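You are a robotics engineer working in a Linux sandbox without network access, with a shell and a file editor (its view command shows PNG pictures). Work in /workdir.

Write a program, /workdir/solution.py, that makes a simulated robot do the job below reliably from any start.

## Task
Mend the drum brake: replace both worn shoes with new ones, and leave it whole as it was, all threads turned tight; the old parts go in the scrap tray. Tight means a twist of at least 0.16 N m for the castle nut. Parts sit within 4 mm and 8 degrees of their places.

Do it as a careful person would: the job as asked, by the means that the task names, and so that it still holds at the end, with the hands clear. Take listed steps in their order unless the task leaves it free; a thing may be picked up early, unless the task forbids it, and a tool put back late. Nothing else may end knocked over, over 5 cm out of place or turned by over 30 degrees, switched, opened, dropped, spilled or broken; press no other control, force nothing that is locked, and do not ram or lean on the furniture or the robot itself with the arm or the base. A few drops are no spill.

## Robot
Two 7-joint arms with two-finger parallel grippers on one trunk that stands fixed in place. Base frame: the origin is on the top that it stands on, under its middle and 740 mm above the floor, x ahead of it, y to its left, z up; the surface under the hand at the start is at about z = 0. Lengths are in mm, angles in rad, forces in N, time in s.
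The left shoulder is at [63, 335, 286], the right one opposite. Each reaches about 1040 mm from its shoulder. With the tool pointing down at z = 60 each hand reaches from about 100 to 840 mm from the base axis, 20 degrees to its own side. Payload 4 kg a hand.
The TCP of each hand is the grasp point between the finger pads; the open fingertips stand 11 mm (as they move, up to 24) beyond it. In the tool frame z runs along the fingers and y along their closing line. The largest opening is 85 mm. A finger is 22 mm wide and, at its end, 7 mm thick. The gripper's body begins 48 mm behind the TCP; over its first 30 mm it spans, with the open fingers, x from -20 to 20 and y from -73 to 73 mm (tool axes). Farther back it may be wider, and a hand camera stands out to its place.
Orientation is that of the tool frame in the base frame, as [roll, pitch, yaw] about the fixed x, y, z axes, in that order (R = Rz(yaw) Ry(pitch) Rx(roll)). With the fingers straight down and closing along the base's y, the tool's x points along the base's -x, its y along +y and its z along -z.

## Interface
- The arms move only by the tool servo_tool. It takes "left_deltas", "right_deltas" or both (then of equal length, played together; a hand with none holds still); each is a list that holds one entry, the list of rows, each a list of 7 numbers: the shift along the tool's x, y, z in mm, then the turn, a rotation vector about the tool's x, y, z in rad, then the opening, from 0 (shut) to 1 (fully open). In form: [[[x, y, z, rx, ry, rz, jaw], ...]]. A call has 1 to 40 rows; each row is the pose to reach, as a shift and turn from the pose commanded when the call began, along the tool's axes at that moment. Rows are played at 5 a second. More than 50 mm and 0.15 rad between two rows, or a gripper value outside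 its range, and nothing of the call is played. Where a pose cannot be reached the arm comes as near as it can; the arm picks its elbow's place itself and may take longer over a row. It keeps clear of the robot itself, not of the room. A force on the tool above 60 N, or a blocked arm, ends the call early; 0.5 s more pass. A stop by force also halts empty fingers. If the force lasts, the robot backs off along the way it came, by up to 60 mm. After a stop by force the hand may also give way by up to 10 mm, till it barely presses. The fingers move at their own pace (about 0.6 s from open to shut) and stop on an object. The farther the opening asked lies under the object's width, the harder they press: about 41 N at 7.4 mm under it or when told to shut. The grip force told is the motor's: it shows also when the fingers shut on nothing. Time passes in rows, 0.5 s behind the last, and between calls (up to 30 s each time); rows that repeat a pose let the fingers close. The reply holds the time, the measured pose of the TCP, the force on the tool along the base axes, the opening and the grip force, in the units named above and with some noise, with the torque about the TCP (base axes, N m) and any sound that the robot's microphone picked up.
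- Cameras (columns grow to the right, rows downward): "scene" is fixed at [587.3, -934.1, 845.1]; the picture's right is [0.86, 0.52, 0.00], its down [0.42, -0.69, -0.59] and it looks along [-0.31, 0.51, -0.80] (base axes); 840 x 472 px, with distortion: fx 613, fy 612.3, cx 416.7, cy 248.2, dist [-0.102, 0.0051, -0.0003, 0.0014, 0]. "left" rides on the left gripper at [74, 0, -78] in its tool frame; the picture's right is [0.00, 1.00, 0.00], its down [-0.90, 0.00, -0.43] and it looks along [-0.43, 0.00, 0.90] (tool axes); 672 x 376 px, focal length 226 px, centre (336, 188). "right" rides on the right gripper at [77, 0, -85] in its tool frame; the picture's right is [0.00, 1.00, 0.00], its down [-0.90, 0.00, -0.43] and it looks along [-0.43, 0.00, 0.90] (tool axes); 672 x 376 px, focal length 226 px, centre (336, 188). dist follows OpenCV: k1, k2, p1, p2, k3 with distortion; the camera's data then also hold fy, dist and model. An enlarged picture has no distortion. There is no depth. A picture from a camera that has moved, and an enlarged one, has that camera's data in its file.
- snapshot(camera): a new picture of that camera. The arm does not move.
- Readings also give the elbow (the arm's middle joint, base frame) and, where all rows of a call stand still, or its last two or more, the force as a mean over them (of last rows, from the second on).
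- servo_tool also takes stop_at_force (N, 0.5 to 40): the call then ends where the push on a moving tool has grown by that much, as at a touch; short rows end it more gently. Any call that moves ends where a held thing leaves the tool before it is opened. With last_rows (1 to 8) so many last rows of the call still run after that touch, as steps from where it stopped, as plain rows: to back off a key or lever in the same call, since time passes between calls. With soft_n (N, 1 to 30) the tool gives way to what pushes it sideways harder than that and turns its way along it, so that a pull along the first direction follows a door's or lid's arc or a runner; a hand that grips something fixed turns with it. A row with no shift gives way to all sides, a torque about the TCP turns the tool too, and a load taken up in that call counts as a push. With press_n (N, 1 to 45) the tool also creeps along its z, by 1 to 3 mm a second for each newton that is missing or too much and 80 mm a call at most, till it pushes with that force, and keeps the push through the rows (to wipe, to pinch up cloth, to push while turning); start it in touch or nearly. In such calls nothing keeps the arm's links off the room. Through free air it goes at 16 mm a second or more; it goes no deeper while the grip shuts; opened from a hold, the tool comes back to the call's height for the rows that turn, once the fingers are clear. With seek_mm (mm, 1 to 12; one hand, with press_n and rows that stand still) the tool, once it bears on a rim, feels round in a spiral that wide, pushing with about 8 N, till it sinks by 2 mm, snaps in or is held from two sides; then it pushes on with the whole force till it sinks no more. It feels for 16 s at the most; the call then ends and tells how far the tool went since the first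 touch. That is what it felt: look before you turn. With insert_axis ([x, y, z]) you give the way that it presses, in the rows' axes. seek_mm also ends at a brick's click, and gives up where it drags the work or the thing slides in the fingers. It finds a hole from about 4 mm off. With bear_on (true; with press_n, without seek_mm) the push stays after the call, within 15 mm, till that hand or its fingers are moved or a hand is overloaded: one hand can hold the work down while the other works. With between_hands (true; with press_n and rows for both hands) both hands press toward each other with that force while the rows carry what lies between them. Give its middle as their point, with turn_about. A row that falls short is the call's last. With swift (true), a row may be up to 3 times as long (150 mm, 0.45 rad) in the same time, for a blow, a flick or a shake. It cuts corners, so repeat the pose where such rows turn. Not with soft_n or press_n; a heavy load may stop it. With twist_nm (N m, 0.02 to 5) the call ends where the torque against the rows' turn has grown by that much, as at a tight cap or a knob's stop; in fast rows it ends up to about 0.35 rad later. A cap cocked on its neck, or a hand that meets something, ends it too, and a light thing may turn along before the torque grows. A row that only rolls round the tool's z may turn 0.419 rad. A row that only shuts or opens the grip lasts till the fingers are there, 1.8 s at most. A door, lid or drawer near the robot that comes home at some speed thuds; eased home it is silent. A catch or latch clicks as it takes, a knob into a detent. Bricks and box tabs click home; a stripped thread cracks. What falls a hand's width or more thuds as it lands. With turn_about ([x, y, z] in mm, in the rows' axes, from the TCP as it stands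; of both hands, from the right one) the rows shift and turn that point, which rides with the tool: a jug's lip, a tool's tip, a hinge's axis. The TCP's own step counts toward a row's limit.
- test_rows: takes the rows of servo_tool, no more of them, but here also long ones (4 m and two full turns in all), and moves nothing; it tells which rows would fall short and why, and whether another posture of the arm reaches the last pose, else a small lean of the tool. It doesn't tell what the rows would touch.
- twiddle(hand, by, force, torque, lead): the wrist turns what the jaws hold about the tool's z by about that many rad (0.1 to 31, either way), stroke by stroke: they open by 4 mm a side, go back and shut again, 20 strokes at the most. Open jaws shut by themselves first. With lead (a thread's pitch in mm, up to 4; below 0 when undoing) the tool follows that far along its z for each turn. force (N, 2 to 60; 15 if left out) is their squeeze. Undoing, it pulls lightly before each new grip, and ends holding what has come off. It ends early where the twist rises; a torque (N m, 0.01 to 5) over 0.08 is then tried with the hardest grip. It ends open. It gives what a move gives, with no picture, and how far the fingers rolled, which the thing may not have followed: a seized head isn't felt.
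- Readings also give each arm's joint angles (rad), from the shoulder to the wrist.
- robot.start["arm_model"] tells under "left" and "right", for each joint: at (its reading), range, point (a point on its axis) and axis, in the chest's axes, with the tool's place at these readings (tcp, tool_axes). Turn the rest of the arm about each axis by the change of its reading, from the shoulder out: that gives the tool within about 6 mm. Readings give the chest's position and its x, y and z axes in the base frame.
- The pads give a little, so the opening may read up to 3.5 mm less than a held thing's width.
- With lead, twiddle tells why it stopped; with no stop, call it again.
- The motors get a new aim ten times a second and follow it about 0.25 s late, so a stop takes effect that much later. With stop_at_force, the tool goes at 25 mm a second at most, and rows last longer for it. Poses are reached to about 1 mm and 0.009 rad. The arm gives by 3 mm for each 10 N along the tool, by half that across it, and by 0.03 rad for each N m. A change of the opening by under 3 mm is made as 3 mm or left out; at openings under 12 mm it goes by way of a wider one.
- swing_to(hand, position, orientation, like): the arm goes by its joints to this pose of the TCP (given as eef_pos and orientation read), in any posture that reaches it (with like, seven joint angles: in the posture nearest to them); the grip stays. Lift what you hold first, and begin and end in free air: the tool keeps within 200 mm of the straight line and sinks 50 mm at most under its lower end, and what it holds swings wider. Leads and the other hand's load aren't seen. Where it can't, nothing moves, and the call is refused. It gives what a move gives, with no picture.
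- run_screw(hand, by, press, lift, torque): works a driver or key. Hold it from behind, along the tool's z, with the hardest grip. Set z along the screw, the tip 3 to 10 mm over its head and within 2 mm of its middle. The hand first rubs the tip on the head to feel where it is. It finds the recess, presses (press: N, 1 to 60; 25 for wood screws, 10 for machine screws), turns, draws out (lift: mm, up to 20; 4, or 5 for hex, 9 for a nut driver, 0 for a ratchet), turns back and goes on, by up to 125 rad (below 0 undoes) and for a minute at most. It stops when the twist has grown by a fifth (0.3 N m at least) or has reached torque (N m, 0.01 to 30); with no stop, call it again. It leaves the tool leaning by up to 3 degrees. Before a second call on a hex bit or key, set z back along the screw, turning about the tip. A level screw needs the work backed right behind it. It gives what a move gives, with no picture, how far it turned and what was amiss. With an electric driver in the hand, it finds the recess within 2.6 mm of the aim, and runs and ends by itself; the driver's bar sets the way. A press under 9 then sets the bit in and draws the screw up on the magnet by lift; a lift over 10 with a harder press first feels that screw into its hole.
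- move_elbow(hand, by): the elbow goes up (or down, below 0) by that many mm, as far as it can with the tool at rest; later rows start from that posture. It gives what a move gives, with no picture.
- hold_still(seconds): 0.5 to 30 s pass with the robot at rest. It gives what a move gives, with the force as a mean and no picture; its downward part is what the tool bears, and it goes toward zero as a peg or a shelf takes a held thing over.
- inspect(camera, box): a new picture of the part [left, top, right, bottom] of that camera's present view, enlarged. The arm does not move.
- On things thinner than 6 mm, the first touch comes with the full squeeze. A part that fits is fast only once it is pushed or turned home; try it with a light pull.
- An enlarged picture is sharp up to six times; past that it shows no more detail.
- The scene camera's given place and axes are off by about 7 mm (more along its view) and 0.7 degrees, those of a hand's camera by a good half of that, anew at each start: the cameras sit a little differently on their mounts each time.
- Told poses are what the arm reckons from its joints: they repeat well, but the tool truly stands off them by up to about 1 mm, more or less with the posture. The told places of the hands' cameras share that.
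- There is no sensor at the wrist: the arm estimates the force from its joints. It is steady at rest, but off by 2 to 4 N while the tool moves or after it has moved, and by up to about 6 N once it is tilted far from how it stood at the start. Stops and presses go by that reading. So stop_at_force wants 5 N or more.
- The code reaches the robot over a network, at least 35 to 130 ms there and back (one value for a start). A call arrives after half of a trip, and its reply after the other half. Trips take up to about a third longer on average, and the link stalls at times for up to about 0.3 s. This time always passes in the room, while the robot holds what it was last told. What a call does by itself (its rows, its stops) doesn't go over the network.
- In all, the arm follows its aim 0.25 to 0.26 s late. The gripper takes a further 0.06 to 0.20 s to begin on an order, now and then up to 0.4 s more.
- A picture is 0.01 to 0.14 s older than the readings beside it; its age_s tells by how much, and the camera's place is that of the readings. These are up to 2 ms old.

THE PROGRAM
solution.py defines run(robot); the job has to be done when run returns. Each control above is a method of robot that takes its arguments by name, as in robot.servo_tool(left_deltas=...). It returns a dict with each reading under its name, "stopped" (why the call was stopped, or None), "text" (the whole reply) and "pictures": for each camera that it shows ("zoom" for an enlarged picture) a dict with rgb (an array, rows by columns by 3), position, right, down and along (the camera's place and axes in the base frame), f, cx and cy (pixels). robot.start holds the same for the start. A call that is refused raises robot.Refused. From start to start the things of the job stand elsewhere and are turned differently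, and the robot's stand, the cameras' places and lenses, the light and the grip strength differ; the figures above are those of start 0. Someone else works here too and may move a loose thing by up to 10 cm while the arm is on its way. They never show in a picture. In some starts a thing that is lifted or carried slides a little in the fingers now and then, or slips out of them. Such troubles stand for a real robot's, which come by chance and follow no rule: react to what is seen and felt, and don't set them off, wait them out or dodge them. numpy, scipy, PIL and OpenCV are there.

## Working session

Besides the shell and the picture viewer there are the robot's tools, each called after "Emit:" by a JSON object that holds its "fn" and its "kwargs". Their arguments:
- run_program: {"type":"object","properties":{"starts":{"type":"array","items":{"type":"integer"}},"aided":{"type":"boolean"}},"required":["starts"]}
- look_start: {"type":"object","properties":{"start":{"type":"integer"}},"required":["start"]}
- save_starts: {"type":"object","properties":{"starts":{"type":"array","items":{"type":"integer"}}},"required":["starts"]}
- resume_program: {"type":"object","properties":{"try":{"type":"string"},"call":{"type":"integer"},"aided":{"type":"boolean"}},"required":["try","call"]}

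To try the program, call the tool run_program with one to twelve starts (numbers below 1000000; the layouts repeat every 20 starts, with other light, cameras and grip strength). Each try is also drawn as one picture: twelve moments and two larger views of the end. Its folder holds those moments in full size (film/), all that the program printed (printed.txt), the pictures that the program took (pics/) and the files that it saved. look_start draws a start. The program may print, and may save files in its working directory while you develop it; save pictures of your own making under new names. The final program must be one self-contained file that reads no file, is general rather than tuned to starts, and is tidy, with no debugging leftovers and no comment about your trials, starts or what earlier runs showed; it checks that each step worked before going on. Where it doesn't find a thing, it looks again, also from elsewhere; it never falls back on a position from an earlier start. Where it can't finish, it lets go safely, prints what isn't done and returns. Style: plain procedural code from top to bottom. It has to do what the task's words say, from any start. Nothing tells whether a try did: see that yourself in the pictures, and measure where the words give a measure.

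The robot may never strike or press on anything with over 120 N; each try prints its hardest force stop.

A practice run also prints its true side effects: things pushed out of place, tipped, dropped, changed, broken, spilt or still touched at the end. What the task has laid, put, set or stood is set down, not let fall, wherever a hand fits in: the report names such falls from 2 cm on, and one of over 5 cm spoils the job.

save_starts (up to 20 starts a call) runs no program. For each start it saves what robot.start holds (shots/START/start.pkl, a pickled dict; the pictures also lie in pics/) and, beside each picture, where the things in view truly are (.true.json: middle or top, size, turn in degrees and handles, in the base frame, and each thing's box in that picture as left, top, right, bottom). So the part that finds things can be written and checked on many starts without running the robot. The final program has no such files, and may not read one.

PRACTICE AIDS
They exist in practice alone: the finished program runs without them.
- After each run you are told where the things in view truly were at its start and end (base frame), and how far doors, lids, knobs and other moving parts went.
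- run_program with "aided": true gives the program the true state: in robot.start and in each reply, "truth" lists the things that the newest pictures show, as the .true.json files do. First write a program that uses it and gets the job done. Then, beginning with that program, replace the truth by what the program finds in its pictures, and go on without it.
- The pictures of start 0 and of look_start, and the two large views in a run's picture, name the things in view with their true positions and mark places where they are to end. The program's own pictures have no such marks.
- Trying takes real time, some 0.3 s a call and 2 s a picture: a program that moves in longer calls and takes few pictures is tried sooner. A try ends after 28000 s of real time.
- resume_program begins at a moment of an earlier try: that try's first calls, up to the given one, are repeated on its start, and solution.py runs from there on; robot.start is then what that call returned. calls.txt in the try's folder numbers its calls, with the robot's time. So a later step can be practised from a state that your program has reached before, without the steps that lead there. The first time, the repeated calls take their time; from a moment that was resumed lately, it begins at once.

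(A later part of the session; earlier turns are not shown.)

View /workdir/tmp/b.png

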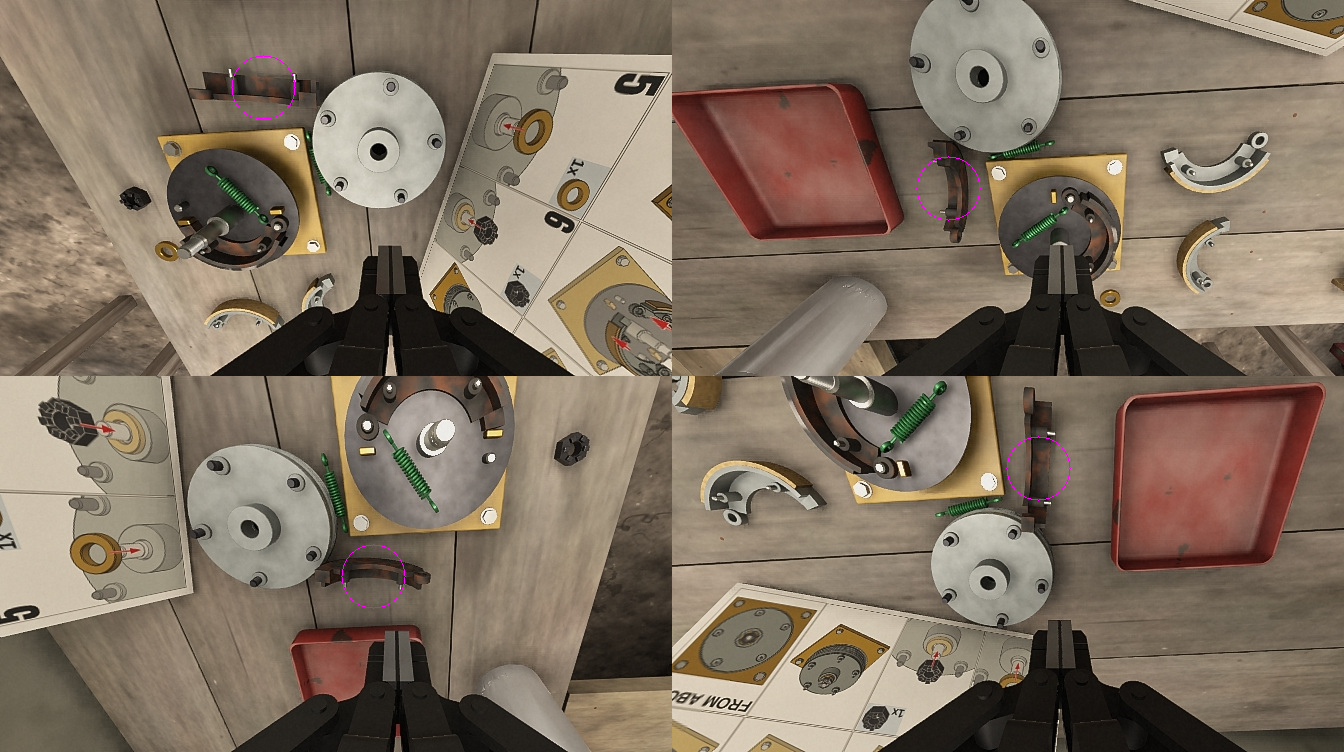

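View /workdir/tmp/a.png

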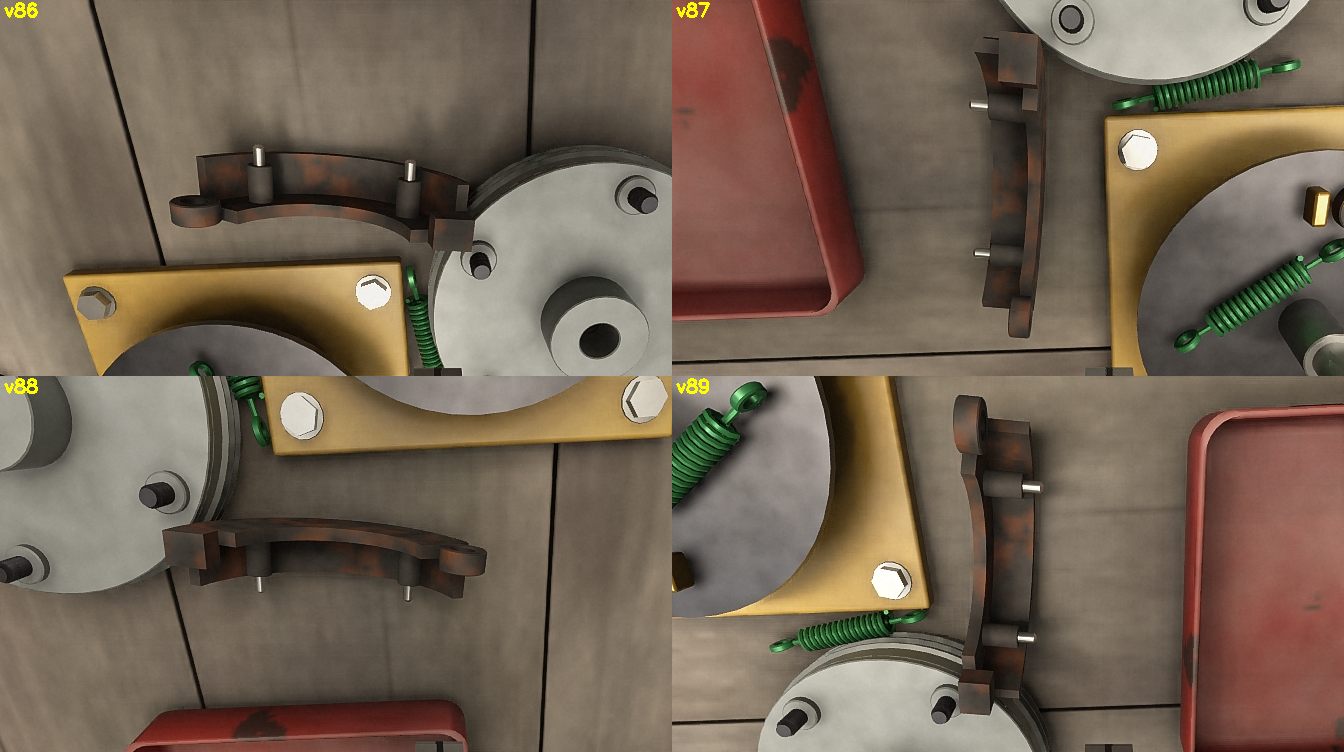

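```bash
cd /workdir; grep -v "fits \|elbow" runs/028_start128/log.txt | awk '$1>=262 && $1<=275 || $1>=389 && $1<=515 || $1>=815 && $1<=870' | cut -c1-190 | head -90
```

```text
262  995   ** hunt second spring v79 OK [425.0, -361.0, 6.0] 3.0 135
264 1010   glance first spring True [ 321.  -447.9   51.2] y-15.2 t3.6 q 0.68 0.68 0.74 0.75 v87  TRUE d[-1.   0.1 -0.8] y-15.0 t0
264 1010 plan first spring NONE 864 0s
264 1010 plan first spring NONE 864 0s
264 1010 plan first spring NONE 864 0s
264 1010 plan first spring NONE 0 0s
266 1024   glance second worn shoe True [ 330. -431.   45.] y-46.2 t0.0 q 0.72 0.72 0.78 0.77 v88  TRUE d[-1.8 -0.3 -0.4] y-46.0 t0
266 1024 plan second worn shoe to [ 595.2 -494.     0.4] y-90.0 t0.0 G [ 54. -19.  35.] [ 0.06  0.3  -0.95]  post [307.  75.] [469.  13.] tight 1.8 0.0 2s
269 1035   glance second worn shoe True [ 330.4 -430.1   45. ] y-46.2 t0.0 q 0.71 0.72 0.75 0.74 v89  TRUE d[-1.4  0.6 -0.4] y-46.0 t0
274 1047   take second worn shoe True w 10.0 z 110
389 1560   ** hunt first spring v132 OK [338.0, -448.0, 51.0] 7.0 180
389 1560 plan first spring NONE 864 0s
389 1560 plan first spring to [ 595.1 -527.6    5.8] y150.0 t0.0 G [-29.   0.  22.] [ 0.  0. -1.] mk post [333.  25.] [601.  -9.] tight 3.7 0.6 5s
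390 1579     !  ['right hand out of reach, approached as far as the arm can: row 1'] [385.1, -460.6, 155.8]
393 1584   glance first spring True [ 336.5 -448.2   50.7] y-173.3 t2.6 q 0.74 0.74 0.80 0.82 v140  TRUE d[-1.5 -0.2 -0.3] y7.0 t180
399 1601   take first spring True w 11.6 z 161
402 1609   grip [ 0.5  0.2 -0. ] [-0.   0.  -0.4] q 0.43 0.59 0.61 0.64 v141 w 11.6  TRUE d[-1.4  0.1 -0.6] y-30.0 t177
404 1614   bring 0.1 F [ 1.2 -3.   0.6]
408 1621   glance first spring True [ 595.6 -527.     5.8] y149.2 t0.0 q 0.81 0.81 0.81 0.82 v142  TRUE d[-1.4 -0.  -0.2] y-31.0 t180
408 1621 plan second spring NONE 864 0s
408 1621 plan second spring to [ 187.1 -515.6   11.4] y180.0 t7.0 G [-29.  16.  16.] [ 0.   -0.71 -0.71] mk post [398.   6.] [420.  68.] tight 3.4 4.9 3s
410 1628   glance second spring True [ 423.3 -361.3    6. ] y-176.7 t46.5 q 0.81 0.80 0.84 0.85 v143  TRUE d[-1.7 -0.3 -0. ] y3.0 t135
415 1641   take second spring True w 11.6 z 68
418 1649   grip [ 3.2  0.3 -3.9] [-2.3  1.3  0.3] q 0.56 0.62 0.67 0.73 v144 w 11.6  TRUE d[-4.   2.9 -2.1] y0.0 t174
420 1654   bring -3.8 F [ 1.6 -3.2  1.1]
424 1660   glance second spring False [ 187.1 -515.6   11.4] y180.0 t7.0 q 0.28 0.28 0.51 0.52 v145  TRUE d[-3.9 -1.6  5.4] y-1.0 t135
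432 1678     places [[189.0, -514.0, 7.0]] 19s
440 1714     identify [ 190.4 -513.7    6. ] y178.8 t47.5 q 0.61 v150 11s
440 1714   HUNT second spring [ 187. -516.   11.] True [ 190.4 -513.7    6. ] y178.8 t47.5 33 0.41 0.36 0.36 v153 31s  TRUE d[-0.6  0.3  0. ] y-1.0 t135
441 1714   ** hunt second spring v146 OK [191.0, -514.0, 6.0] -1.0 135
441 1714 plan second spring NONE 864 0s
441 1714 plan second spring to [ 187.1 -515.6   11.4] y180.0 t7.0 G [-29.  18.  13.] [ 0.   -0.82 -0.57] mk post [281.  54.] [420.  68.] tight 3.4 4.9 3s
442 1731     !  ['right hand out of reach, approached as far as the arm can: row 1'] [223.5, -549.6, 110.1]
444 1736   glance second spring True [ 190.2 -513.6    6. ] y178.8 t47.5 q 0.83 0.82 0.86 0.87 v154  TRUE d[-0.8  0.4  0. ] y-1.0 t135
449 1748   take second spring True w 11.6 z 69
451 1751   grip [-0.7 -0.2  0.1] [-0.  -0.6 -0.8] q 0.52 0.63 0.51 0.44 v155 w 11.6  TRUE d[0.5 0.2 0.4] y0.0 t166
453 1756   bring -3.0 F [ 2.3 -2.9  0.6]
457 1763   glance second spring False [ 187.1 -515.6   11.4] y180.0 t7.0 q 0.25 0.28 0.51 0.50 v156  TRUE d[ 0.1 -3.6  5.4] y1.0 t135
465 1781     places [[186.0, -512.0, 6.0]] 18s
472 1815     !  ['right hand out of reach, approached as far as the arm can: row 1'] [149.1, -545.9, 109.3]
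474 1819     identify [ 185.9 -512.3    5.9] y-178.7 t46.3 q 0.57 v161 11s
474 1819   HUNT second spring [ 187. -516.   11.] True [ 185.9 -512.3    5.9] y-178.7 t46.3 47 0.38 0.38 0.38 v164 30s  TRUE d[-1.1 -0.3 -0.1] y1.0 t135
475 1819   ** hunt second spring v157 OK [187.0, -512.0, 6.0] 1.0 135
475 1819 plan second spring NONE 864 0s
475 1819 plan second spring to [ 187.1 -515.6   11.4] y180.0 t7.0 G [-29.  18.  13.] [ 0.   -0.82 -0.57] mk post [284.  57.] [420.  68.] tight 3.4 4.9 4s
477 1838   glance second spring True [ 185.7 -512.1    5.9] y-178.8 t46.3 q 0.82 0.83 0.86 0.86 v165  TRUE d[-1.3 -0.1 -0.1] y1.0 t135
482 1850   take second spring True w 12.0 z 68
484 1853   grip [ 1.7 -0.  -2.2] [-3.2  1.  -0.5] q 0.48 0.55 0.58 0.62 v166 w 12.0  TRUE d[-2.8  1.6 -1.3] y0.0 t164
486 1858   bring -3.7 F [ 1.8 -2.7  0.7]
490 1865   glance second spring False [ 187.1 -515.6   11.4] y180.0 t7.0 q 0.26 0.26 0.51 0.51 v167  TRUE d[-3.9 -1.6  5.4] y0.0 t135
498 1882     places [[190.0, -514.0, 6.0]] 18s
511 1934     identify [ 189.6 -513.9    6. ] y179.9 t47.5 q 0.61 v172 9s
511 1934   HUNT second spring [ 187. -516.   11.] True [ 189.6 -513.9    6. ] y179.9 t47.5 61 0.61 0.35 0.36 v175 28s  TRUE d[-1.4  0.1 -0. ] y0.0 t135
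512 1934   ** hunt second spring v168 OK [191.0, -514.0, 6.0] 0.0 135
512 1934 plan second spring NONE 864 0s
512 1934 plan second spring to [ 187.1 -515.6   11.4] y180.0 t7.0 G [-29.  18.  13.] [ 0.   -0.82 -0.57] mk post [281.  55.] [420.  68.] tight 3.4 4.9 3s
514 1952   glance second spring True [ 189.4 -513.8    6. ] y179.8 t47.5 q 0.80 0.80 0.84 0.85 v176  TRUE d[-1.6  0.2 -0. ] y0.0 t135
819 2836     identify [ 186.8 -512.5    5.9] y-179.2 t47.5 q 0.61 v271 10s
819 2836   HUNT second spring [ 187. -516.   11.] True [ 186.8 -512.5    5.9] y-179.2 t47.5 53 0.41 0.39 0.39 v274 26s  TRUE d[-1.2  0.5 -0.1] y1.0 t135
820 2836   ** hunt second spring v267 OK [188.0, -513.0, 6.0] 1.0 135
820 2836 plan second spring NONE 864 0s
820 2836 plan second spring to [ 187.1 -515.6   11.4] y180.0 t7.0 G [-29.  18.  13.] [ 0.   -0.82 -0.57] mk post [279.  56.] [420.  68.] tight 3.4 4.9 3s
821 2851     !  ['right hand out of reach, approached as far as the arm can: row 1'] [219.8, -548.6, 109.3]
823 2855   glance second spring True [ 186.7 -512.5    5.9] y-179.2 t47.5 q 0.81 0.81 0.87 0.87 v275  TRUE d[-1.3  0.5 -0.1] y1.0 t135
828 2868   take second spring True w 12.0 z 68
830 2871   grip [ 1.8 -0.2 -1.2] [1.  0.4 0.3] q 0.61 0.64 0.69 0.71 v276 w 12.0  TRUE d[-2.4  1.5 -0.2] y1.0 t165
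832 2876   bring -3.4 F [ 1.9 -2.4 -0.2]
836 2883   glance second spring False [ 187.1 -515.6   11.4] y180.0 t7.0 q 0.39 0.39 0.79 0.81 v277  TRUE d[-2.9  0.4  5.4] y2.0 t180
844 2900     places [[189.0, -516.0, 6.0], [192.0, -519.0, 18.0]] 16s
851 2932     !  ['right hand out of reach, approached as far as the arm can: row 1'] [152.6, -549.8, 109.8]
853 2936     identify [ 189.  -516.3    6. ] y1.6 t0.0 q 0.65 v282 9s
853 2936   HUNT second spring [ 187. -516.   11.] True [ 189.  -516.3    6. ] y1.6 t0.0 68 0.64 0.63 0.63 v285 25s  TRUE d[-1.  -0.3  0. ] y2.0 t180
854 2936   ** hunt second spring v278 OK [190.0, -516.0, 6.0] 2.0 180
854 2936 plan first worn shoe to [ 139.4 -118.1    4.4] y-45.8 t0.0 G [54. 19. 35.] [ 0.06 -0.3  -0.95]  post [288. -26.] [326.   1.] tight 1.7 0.0 1s
857 2952   glance first worn shoe True [ 335.  -260.6    9.5] y-134.1 t8.9 q 0.75 0.75 0.78 0.78 v286  TRUE d[-1.5 -0.3  0.8] y-134.0 t9
862 2965   take first worn shoe True w 10.0 z 81
865 2971   glance tray True [ 194.3 -173.3    0. ] y134.8 t0.0 q 0.58 0.58 0.59 0.54 v287  TRUE d[ 0.3 -0.3 -0.8] y-45.0 t0
867 2974   grip [-0.3  0.7 -0.1] [-3.4 -0.3 -1.2] q 0.36 0.36 0.63 v288 w 10.0  TRUE d[ 0.  -0.9  0.7] y-48.0 t3
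869 2979   bring -0.2 F [ 1.4 -2.9  0.3]
```

```bash
cd /workdir; grep -v "fits \|elbow" runs/028_start138/log.txt | awk '$1>=560' | cut -c1-190 | head -50; echo; grep -v "fits \|elbow" runs/028_start139/log.txt | awk '$1>=150' | cut -c1-190 | head -50
```

```text
562 2053   glance second spring True [ 322.9 -204.4    5.8] y-150.1 t0.0 q 0.83 0.83 0.82 0.83 v172  TRUE d[ 0.9 -0.4 -0.2] y30.0 t0
562 2053 plan second spring NONE 14 2s
562 2053 plan second spring to [ 321.7 -204.3    5.8] y-150.0 t0.0 G [-8.  0. 22.] [ 0.  0. -1.]  post [304.   4.] [303.   4.] tight 3.4 0.7 2s
564 2075   glance second spring True [ 322.8 -204.5    5.8] y-150.1 t0.0 q 0.85 0.85 0.85 0.85 v173  TRUE d[ 0.8 -0.5 -0.2] y30.0 t0
569 2088   take second spring True w 11.6 z 67
571 2090   grip [1.3 0.2 0. ] [ 0.  0. -0.] q 0.28 0.68 0.71 0.71 v174 w 11.6  TRUE d[-0.1 -0.5  0.1] y30.0 t0
573 2096   bring -0.1 F [-0.9 -0.8 -0.2]
577 2102   glance second spring True [ 322.7 -204.6    5.8] y-150.1 t0.0 q 0.82 0.82 0.82 0.82 v175  TRUE d[ 0.7  0.4 -0.2] y30.0 t0
577 2102 plan second spring NONE 14 2s
577 2102 plan second spring to [ 321.7 -204.3    5.8] y-150.0 t0.0 G [-8.  0. 22.] [ 0.  0. -1.]  post [303.   4.] [303.   4.] tight 3.4 0.7 2s
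579 2124   glance second spring True [ 322.6 -204.7    5.8] y-150.1 t0.0 q 0.86 0.86 0.86 0.86 v176  TRUE d[ 0.6  0.3 -0.2] y30.0 t0
584 2137   take second spring True w 11.6 z 67
586 2139   grip [ 1.8 -0.1 -1.8] [-1.2  0.9 -0.1] q 0.26 0.64 0.66 0.70 v177 w 11.6  TRUE d[-0.3 -0.6 -1.6] y30.0 t0
588 2144   bring -1.2 F [-1.3  0.1 -0.9]
592 2151   glance second spring True [ 322.9 -204.1    5.8] y-150.0 t0.0 q 0.82 0.82 0.82 0.83 v178  TRUE d[ 0.9 -0.1 -0.2] y30.0 t0
592 2151 plan second spring NONE 14 2s
592 2151 plan second spring to [ 321.7 -204.3    5.8] y-150.0 t0.0 G [-8.  0. 22.] [ 0.  0. -1.]  post [304.   4.] [303.   4.] tight 3.4 0.7 2s
594 2172   glance second spring True [ 323.  -204.1    5.8] y-150.0 t0.0 q 0.86 0.86 0.86 0.87 v179  TRUE d[ 1.  -0.1 -0.2] y30.0 t0
599 2184   take second spring True w 11.6 z 68
601 2187   grip [ 1.9 -0.  -2.5] [2.1 1.  0. ] q 0.29 0.55 0.66 0.70 v180 w 11.6  TRUE d[-1.1 -1.3 -1.8] y30.0 t0
603 2192   bring -1.5 F [-0.3 -0.3 -0.1]
607 2199   glance second spring True [ 323.3 -203.2    5.8] y-150.0 t0.0 q 0.84 0.84 0.84 0.83 v181  TRUE d[ 1.3 -0.2 -0.2] y30.0 t0
607 2199 plan second spring NONE 14 2s
607 2199 plan second spring to [ 321.7 -204.3    5.8] y-150.0 t0.0 G [-8.  0. 22.] [ 0.  0. -1.]  post [305.   4.] [303.   4.] tight 3.4 0.7 2s
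609 2220   glance second spring True [ 322.9 -203.4    5.8] y-150.0 t0.0 q 0.86 0.86 0.86 0.86 v182  TRUE d[ 0.9 -0.4 -0.2] y30.0 t0
614 2232   take second spring True w 11.6 z 67
616 2235   grip [ 2.2 -0.4 -3.5] [-2.1  2.  -0.1] q 0.27 0.59 0.65 0.68 v183 w 11.6  TRUE d[-1.2 -1.  -3. ] y30.0 t0
618 2240   bring -2.3 F [-0.6 -0.5  0.9]
622 2246   glance second spring True [ 323.1 -203.5    5.8] y-149.8 t0.0 q 0.84 0.84 0.84 0.84 v184  TRUE d[ 0.1  0.5 -0.2] y30.0 t0
622 2246 plan second spring NONE 14 2s
622 2246 plan second spring to [ 321.7 -204.3    5.8] y-150.0 t0.0 G [-8.  0. 22.] [ 0.  0. -1.]  post [304.   4.] [303.   4.] tight 3.4 0.7 2s
624 2268   glance second spring True [ 323.1 -203.7    5.8] y-149.8 t0.0 q 0.84 0.84 0.85 0.86 v185  TRUE d[ 0.1  0.3 -0.2] y30.0 t0
629 2280   take second spring True w 11.6 z 67
631 2283   grip [ 0.7  0.2 -1. ] [ 1.3  0.4 -0.2] q 0.24 0.66 0.68 0.77 v186 w 11.6  TRUE d[-0.5 -0.2 -1.5] y30.0 t0
633 2288   bring -0.9 F [-0.2 -0.7  0.1]
637 2294   glance second spring True [ 322.2 -203.9    5.8] y-150.2 t0.0 q 0.83 0.83 0.83 0.83 v187  TRUE d[ 0.2  0.1 -0.2] y30.0 t0
637 2294 plan second spring NONE 14 2s
637 2294 plan second spring to [ 321.7 -204.3    5.8] y-150.0 t0.0 G [-8.  0. 22.] [ 0.  0. -1.]  post [303.   4.] [303.   4.] tight 3.4 0.7 2s
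639 2316   glance second spring True [ 322.  -204.2    5.8] y-150.2 t0.0 q 0.83 0.83 0.86 0.86 v188  TRUE d[ 0.  -0.2 -0.2] y30.0 t0
644 2329   take second spring True w 11.6 z 67
646 2331   grip [-0.  -0.2  0. ] [ 0.  -0.  -0.1] q 0.36 0.70 0.69 0.72 v189 w 11.6  TRUE d[ 0.  -0.1 -0.7] y30.0 t1
648 2337   bring -0.4 F [-1.1 -1.3  0.5]
652 2343   glance second spring True [ 322.2 -203.7    5.8] y-150.0 t0.0 q 0.84 0.84 0.84 0.84 v190  TRUE d[ 0.2  0.3 -0.2] y30.0 t0
652 2343 plan second spring NONE 14 2s
652 2343 plan second spring to [ 321.7 -204.3    5.8] y-150.0 t0.0 G [-8.  0. 22.] [ 0.  0. -1.]  post [303.   4.] [303.   4.] tight 3.4 0.7 2s
654 2364   glance second spring True [ 322.  -203.6    5.8] y-150.0 t0.0 q 0.85 0.85 0.86 0.85 v191  TRUE d[ 0.   0.4 -0.2] y30.0 t0
659 2378   take second spring True w 11.6 z 67
661 2380   grip [ 1.4 -0.2 -1.4] [ 2.   0.4 -0.1] q 0.23 0.56 0.63 0.68 v192 w 11.6  TRUE d[-0.3 -0.4 -1.1] y30.0 t0
663 2385   bring -1.1 F [-1.6 -1.   0.7]
667 2392   glance second spring True [ 322.4 -203.4    5.8] y-150.0 t0.0 q 0.83 0.83 0.82 0.83 v193  TRUE d[ 0.4 -0.4 -0.2] y30.0 t0

150  623   take first spring True w 11.6 z 148
153  632   grip [ 0.7  0.2 -0.1] [-0.5  0.1  0.8] q 0.24 0.55 0.62 0.62 v40 w 11.6  TRUE d[ 0.  -0.4  0.2] y1.0 t9
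155  637   bring -3.5 F [0.8 2.2 1.1]
159  643   glance first spring False [ 478.  -708.6   11.4] y180.0 t7.0 q 0.50 0.50 0.84 0.87 v41  TRUE d[-1.   0.4  5.4] y0.0 t0
168  662     places [[480.0, -710.0, 7.0], [477.0, -710.0, 22.0]] 18s
176  697     identify [ 479.7 -709.9    6. ] y179.9 t1.6 q 0.73 v46 10s
176  697   HUNT first spring [ 478. -709.   11.] True [ 479.7 -709.9    6. ] y179.9 t1.6 .73 0.72 0.61 0.61 v49 29s  TRUE d[ 0.7 -0.9  0. ] y0.0 t0
177  697   ** hunt first spring v42 OK [479.0, -709.0, 6.0] 0.0 0
177  697 plan second spring to [ 166.  -492.6    5.8] y-60.0 t0.0 G [15.  6. 22.] [-0.24 -0.25 -0.94]  post [396. -40.] [287.  -2.] tight 3.9 1.9 4s
178  713     !  ['right hand out of reach, approached as far as the arm can: row 1'] [481.1, -664.4, 110.5]
181  719   glance second spring True [ 318.4 -375.    66. ] y-44.6 t0.0 q 0.70 0.68 0.81 0.81 v50  TRUE d[ 0.4  0.  -0. ] y-44.0 t0
187  734   take second spring True w 12.0 z 150
189  739   DROP second spring ('after', 136.2780331437673) [ 261.9 -439.5  103. ] y-51.9 t7.6 rel [-36. -43. 103.]
190  740   bring inf F [-0.4  2.7 -0.1]
192  743   glance second spring False [ 262.  -439.5  103. ] y-51.9 t7.6 q 0.08 0.08 0.08 0.08 v51  TRUE d[-13.  -13.5  39. ] y-44.0 t56
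201  762     places [[276.0, -427.0, 65.0]] 26s
209  804     identify [ 275.5 -426.    63.1] y-43.6 t54.9 q 0.70 v56 12s
209  804   HUNT second spring [ 262. -439.  103.] True [ 275.5 -426.    63.1] y-43.6 t54.9 .18 0.29 0.19 0.18 v59 38s  TRUE d[ 0.5 -0.  -0.9] y-44.0 t56
210  804   ** hunt second spring v52 OK [275.0, -426.0, 64.0] -44.0 56
210  804 plan second spring NONE 864 0s
210  804 plan second spring NONE 864 3s
210  804 plan second spring NONE 864 3s
210  804 plan second spring NONE 576 1s
212  834   glance second worn shoe True [ 297.1 -395.7   45. ] y-45.6 t0.0 q 0.85 0.84 0.86 0.86 v60  TRUE d[ 0.6 -1.8 -0.4] y-45.0 t0
212  834 plan second worn shoe NONE 0 0s
212  834 plan second worn shoe NONE 0 0s
212  834 plan second worn shoe NONE 0 0s
212  834 plan second worn shoe NONE 0 0s
214  838   glance first worn shoe True [ 298.1 -395.9   45. ] y135.4 t0.0 q 0.85 0.84 0.85 0.85 v61  TRUE d[ 1.2 -0.2 -0.4] y135.0 t0
214  838 plan first worn shoe NONE 0 0s
214  838 plan first worn shoe NONE 0 0s
214  838 plan first worn shoe NONE 0 0s
214  838 plan first worn shoe NONE 0 0s
```

```bash
cd /workdir; ls; wc -l src/*.py; ls runs 2>/dev/null | tail -20
```

```text
dev
log.txt
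mk.sh
mont.py
pics
runs
shots
solution.py
src
start0
tmp
   18 src/00_head.py
  159 src/10_geom.py
  141 src/20_parts.py
  293 src/30_vis.py
  189 src/40_move.py
  157 src/45_plan.py
  151 src/50_survey.py
  130 src/55_find.py
  176 src/60_handle.py
  122 src/70_job.py
 1536 total
023_start42
023_start44
023_start46
023_start54
024_start2
024_start44
025_start101
025_start104
025_start111
025_start117
025_start118
025_start119
026_start117
027_start117
028_start121
028_start124
028_start126
028_start128
028_start138
028_start139
```

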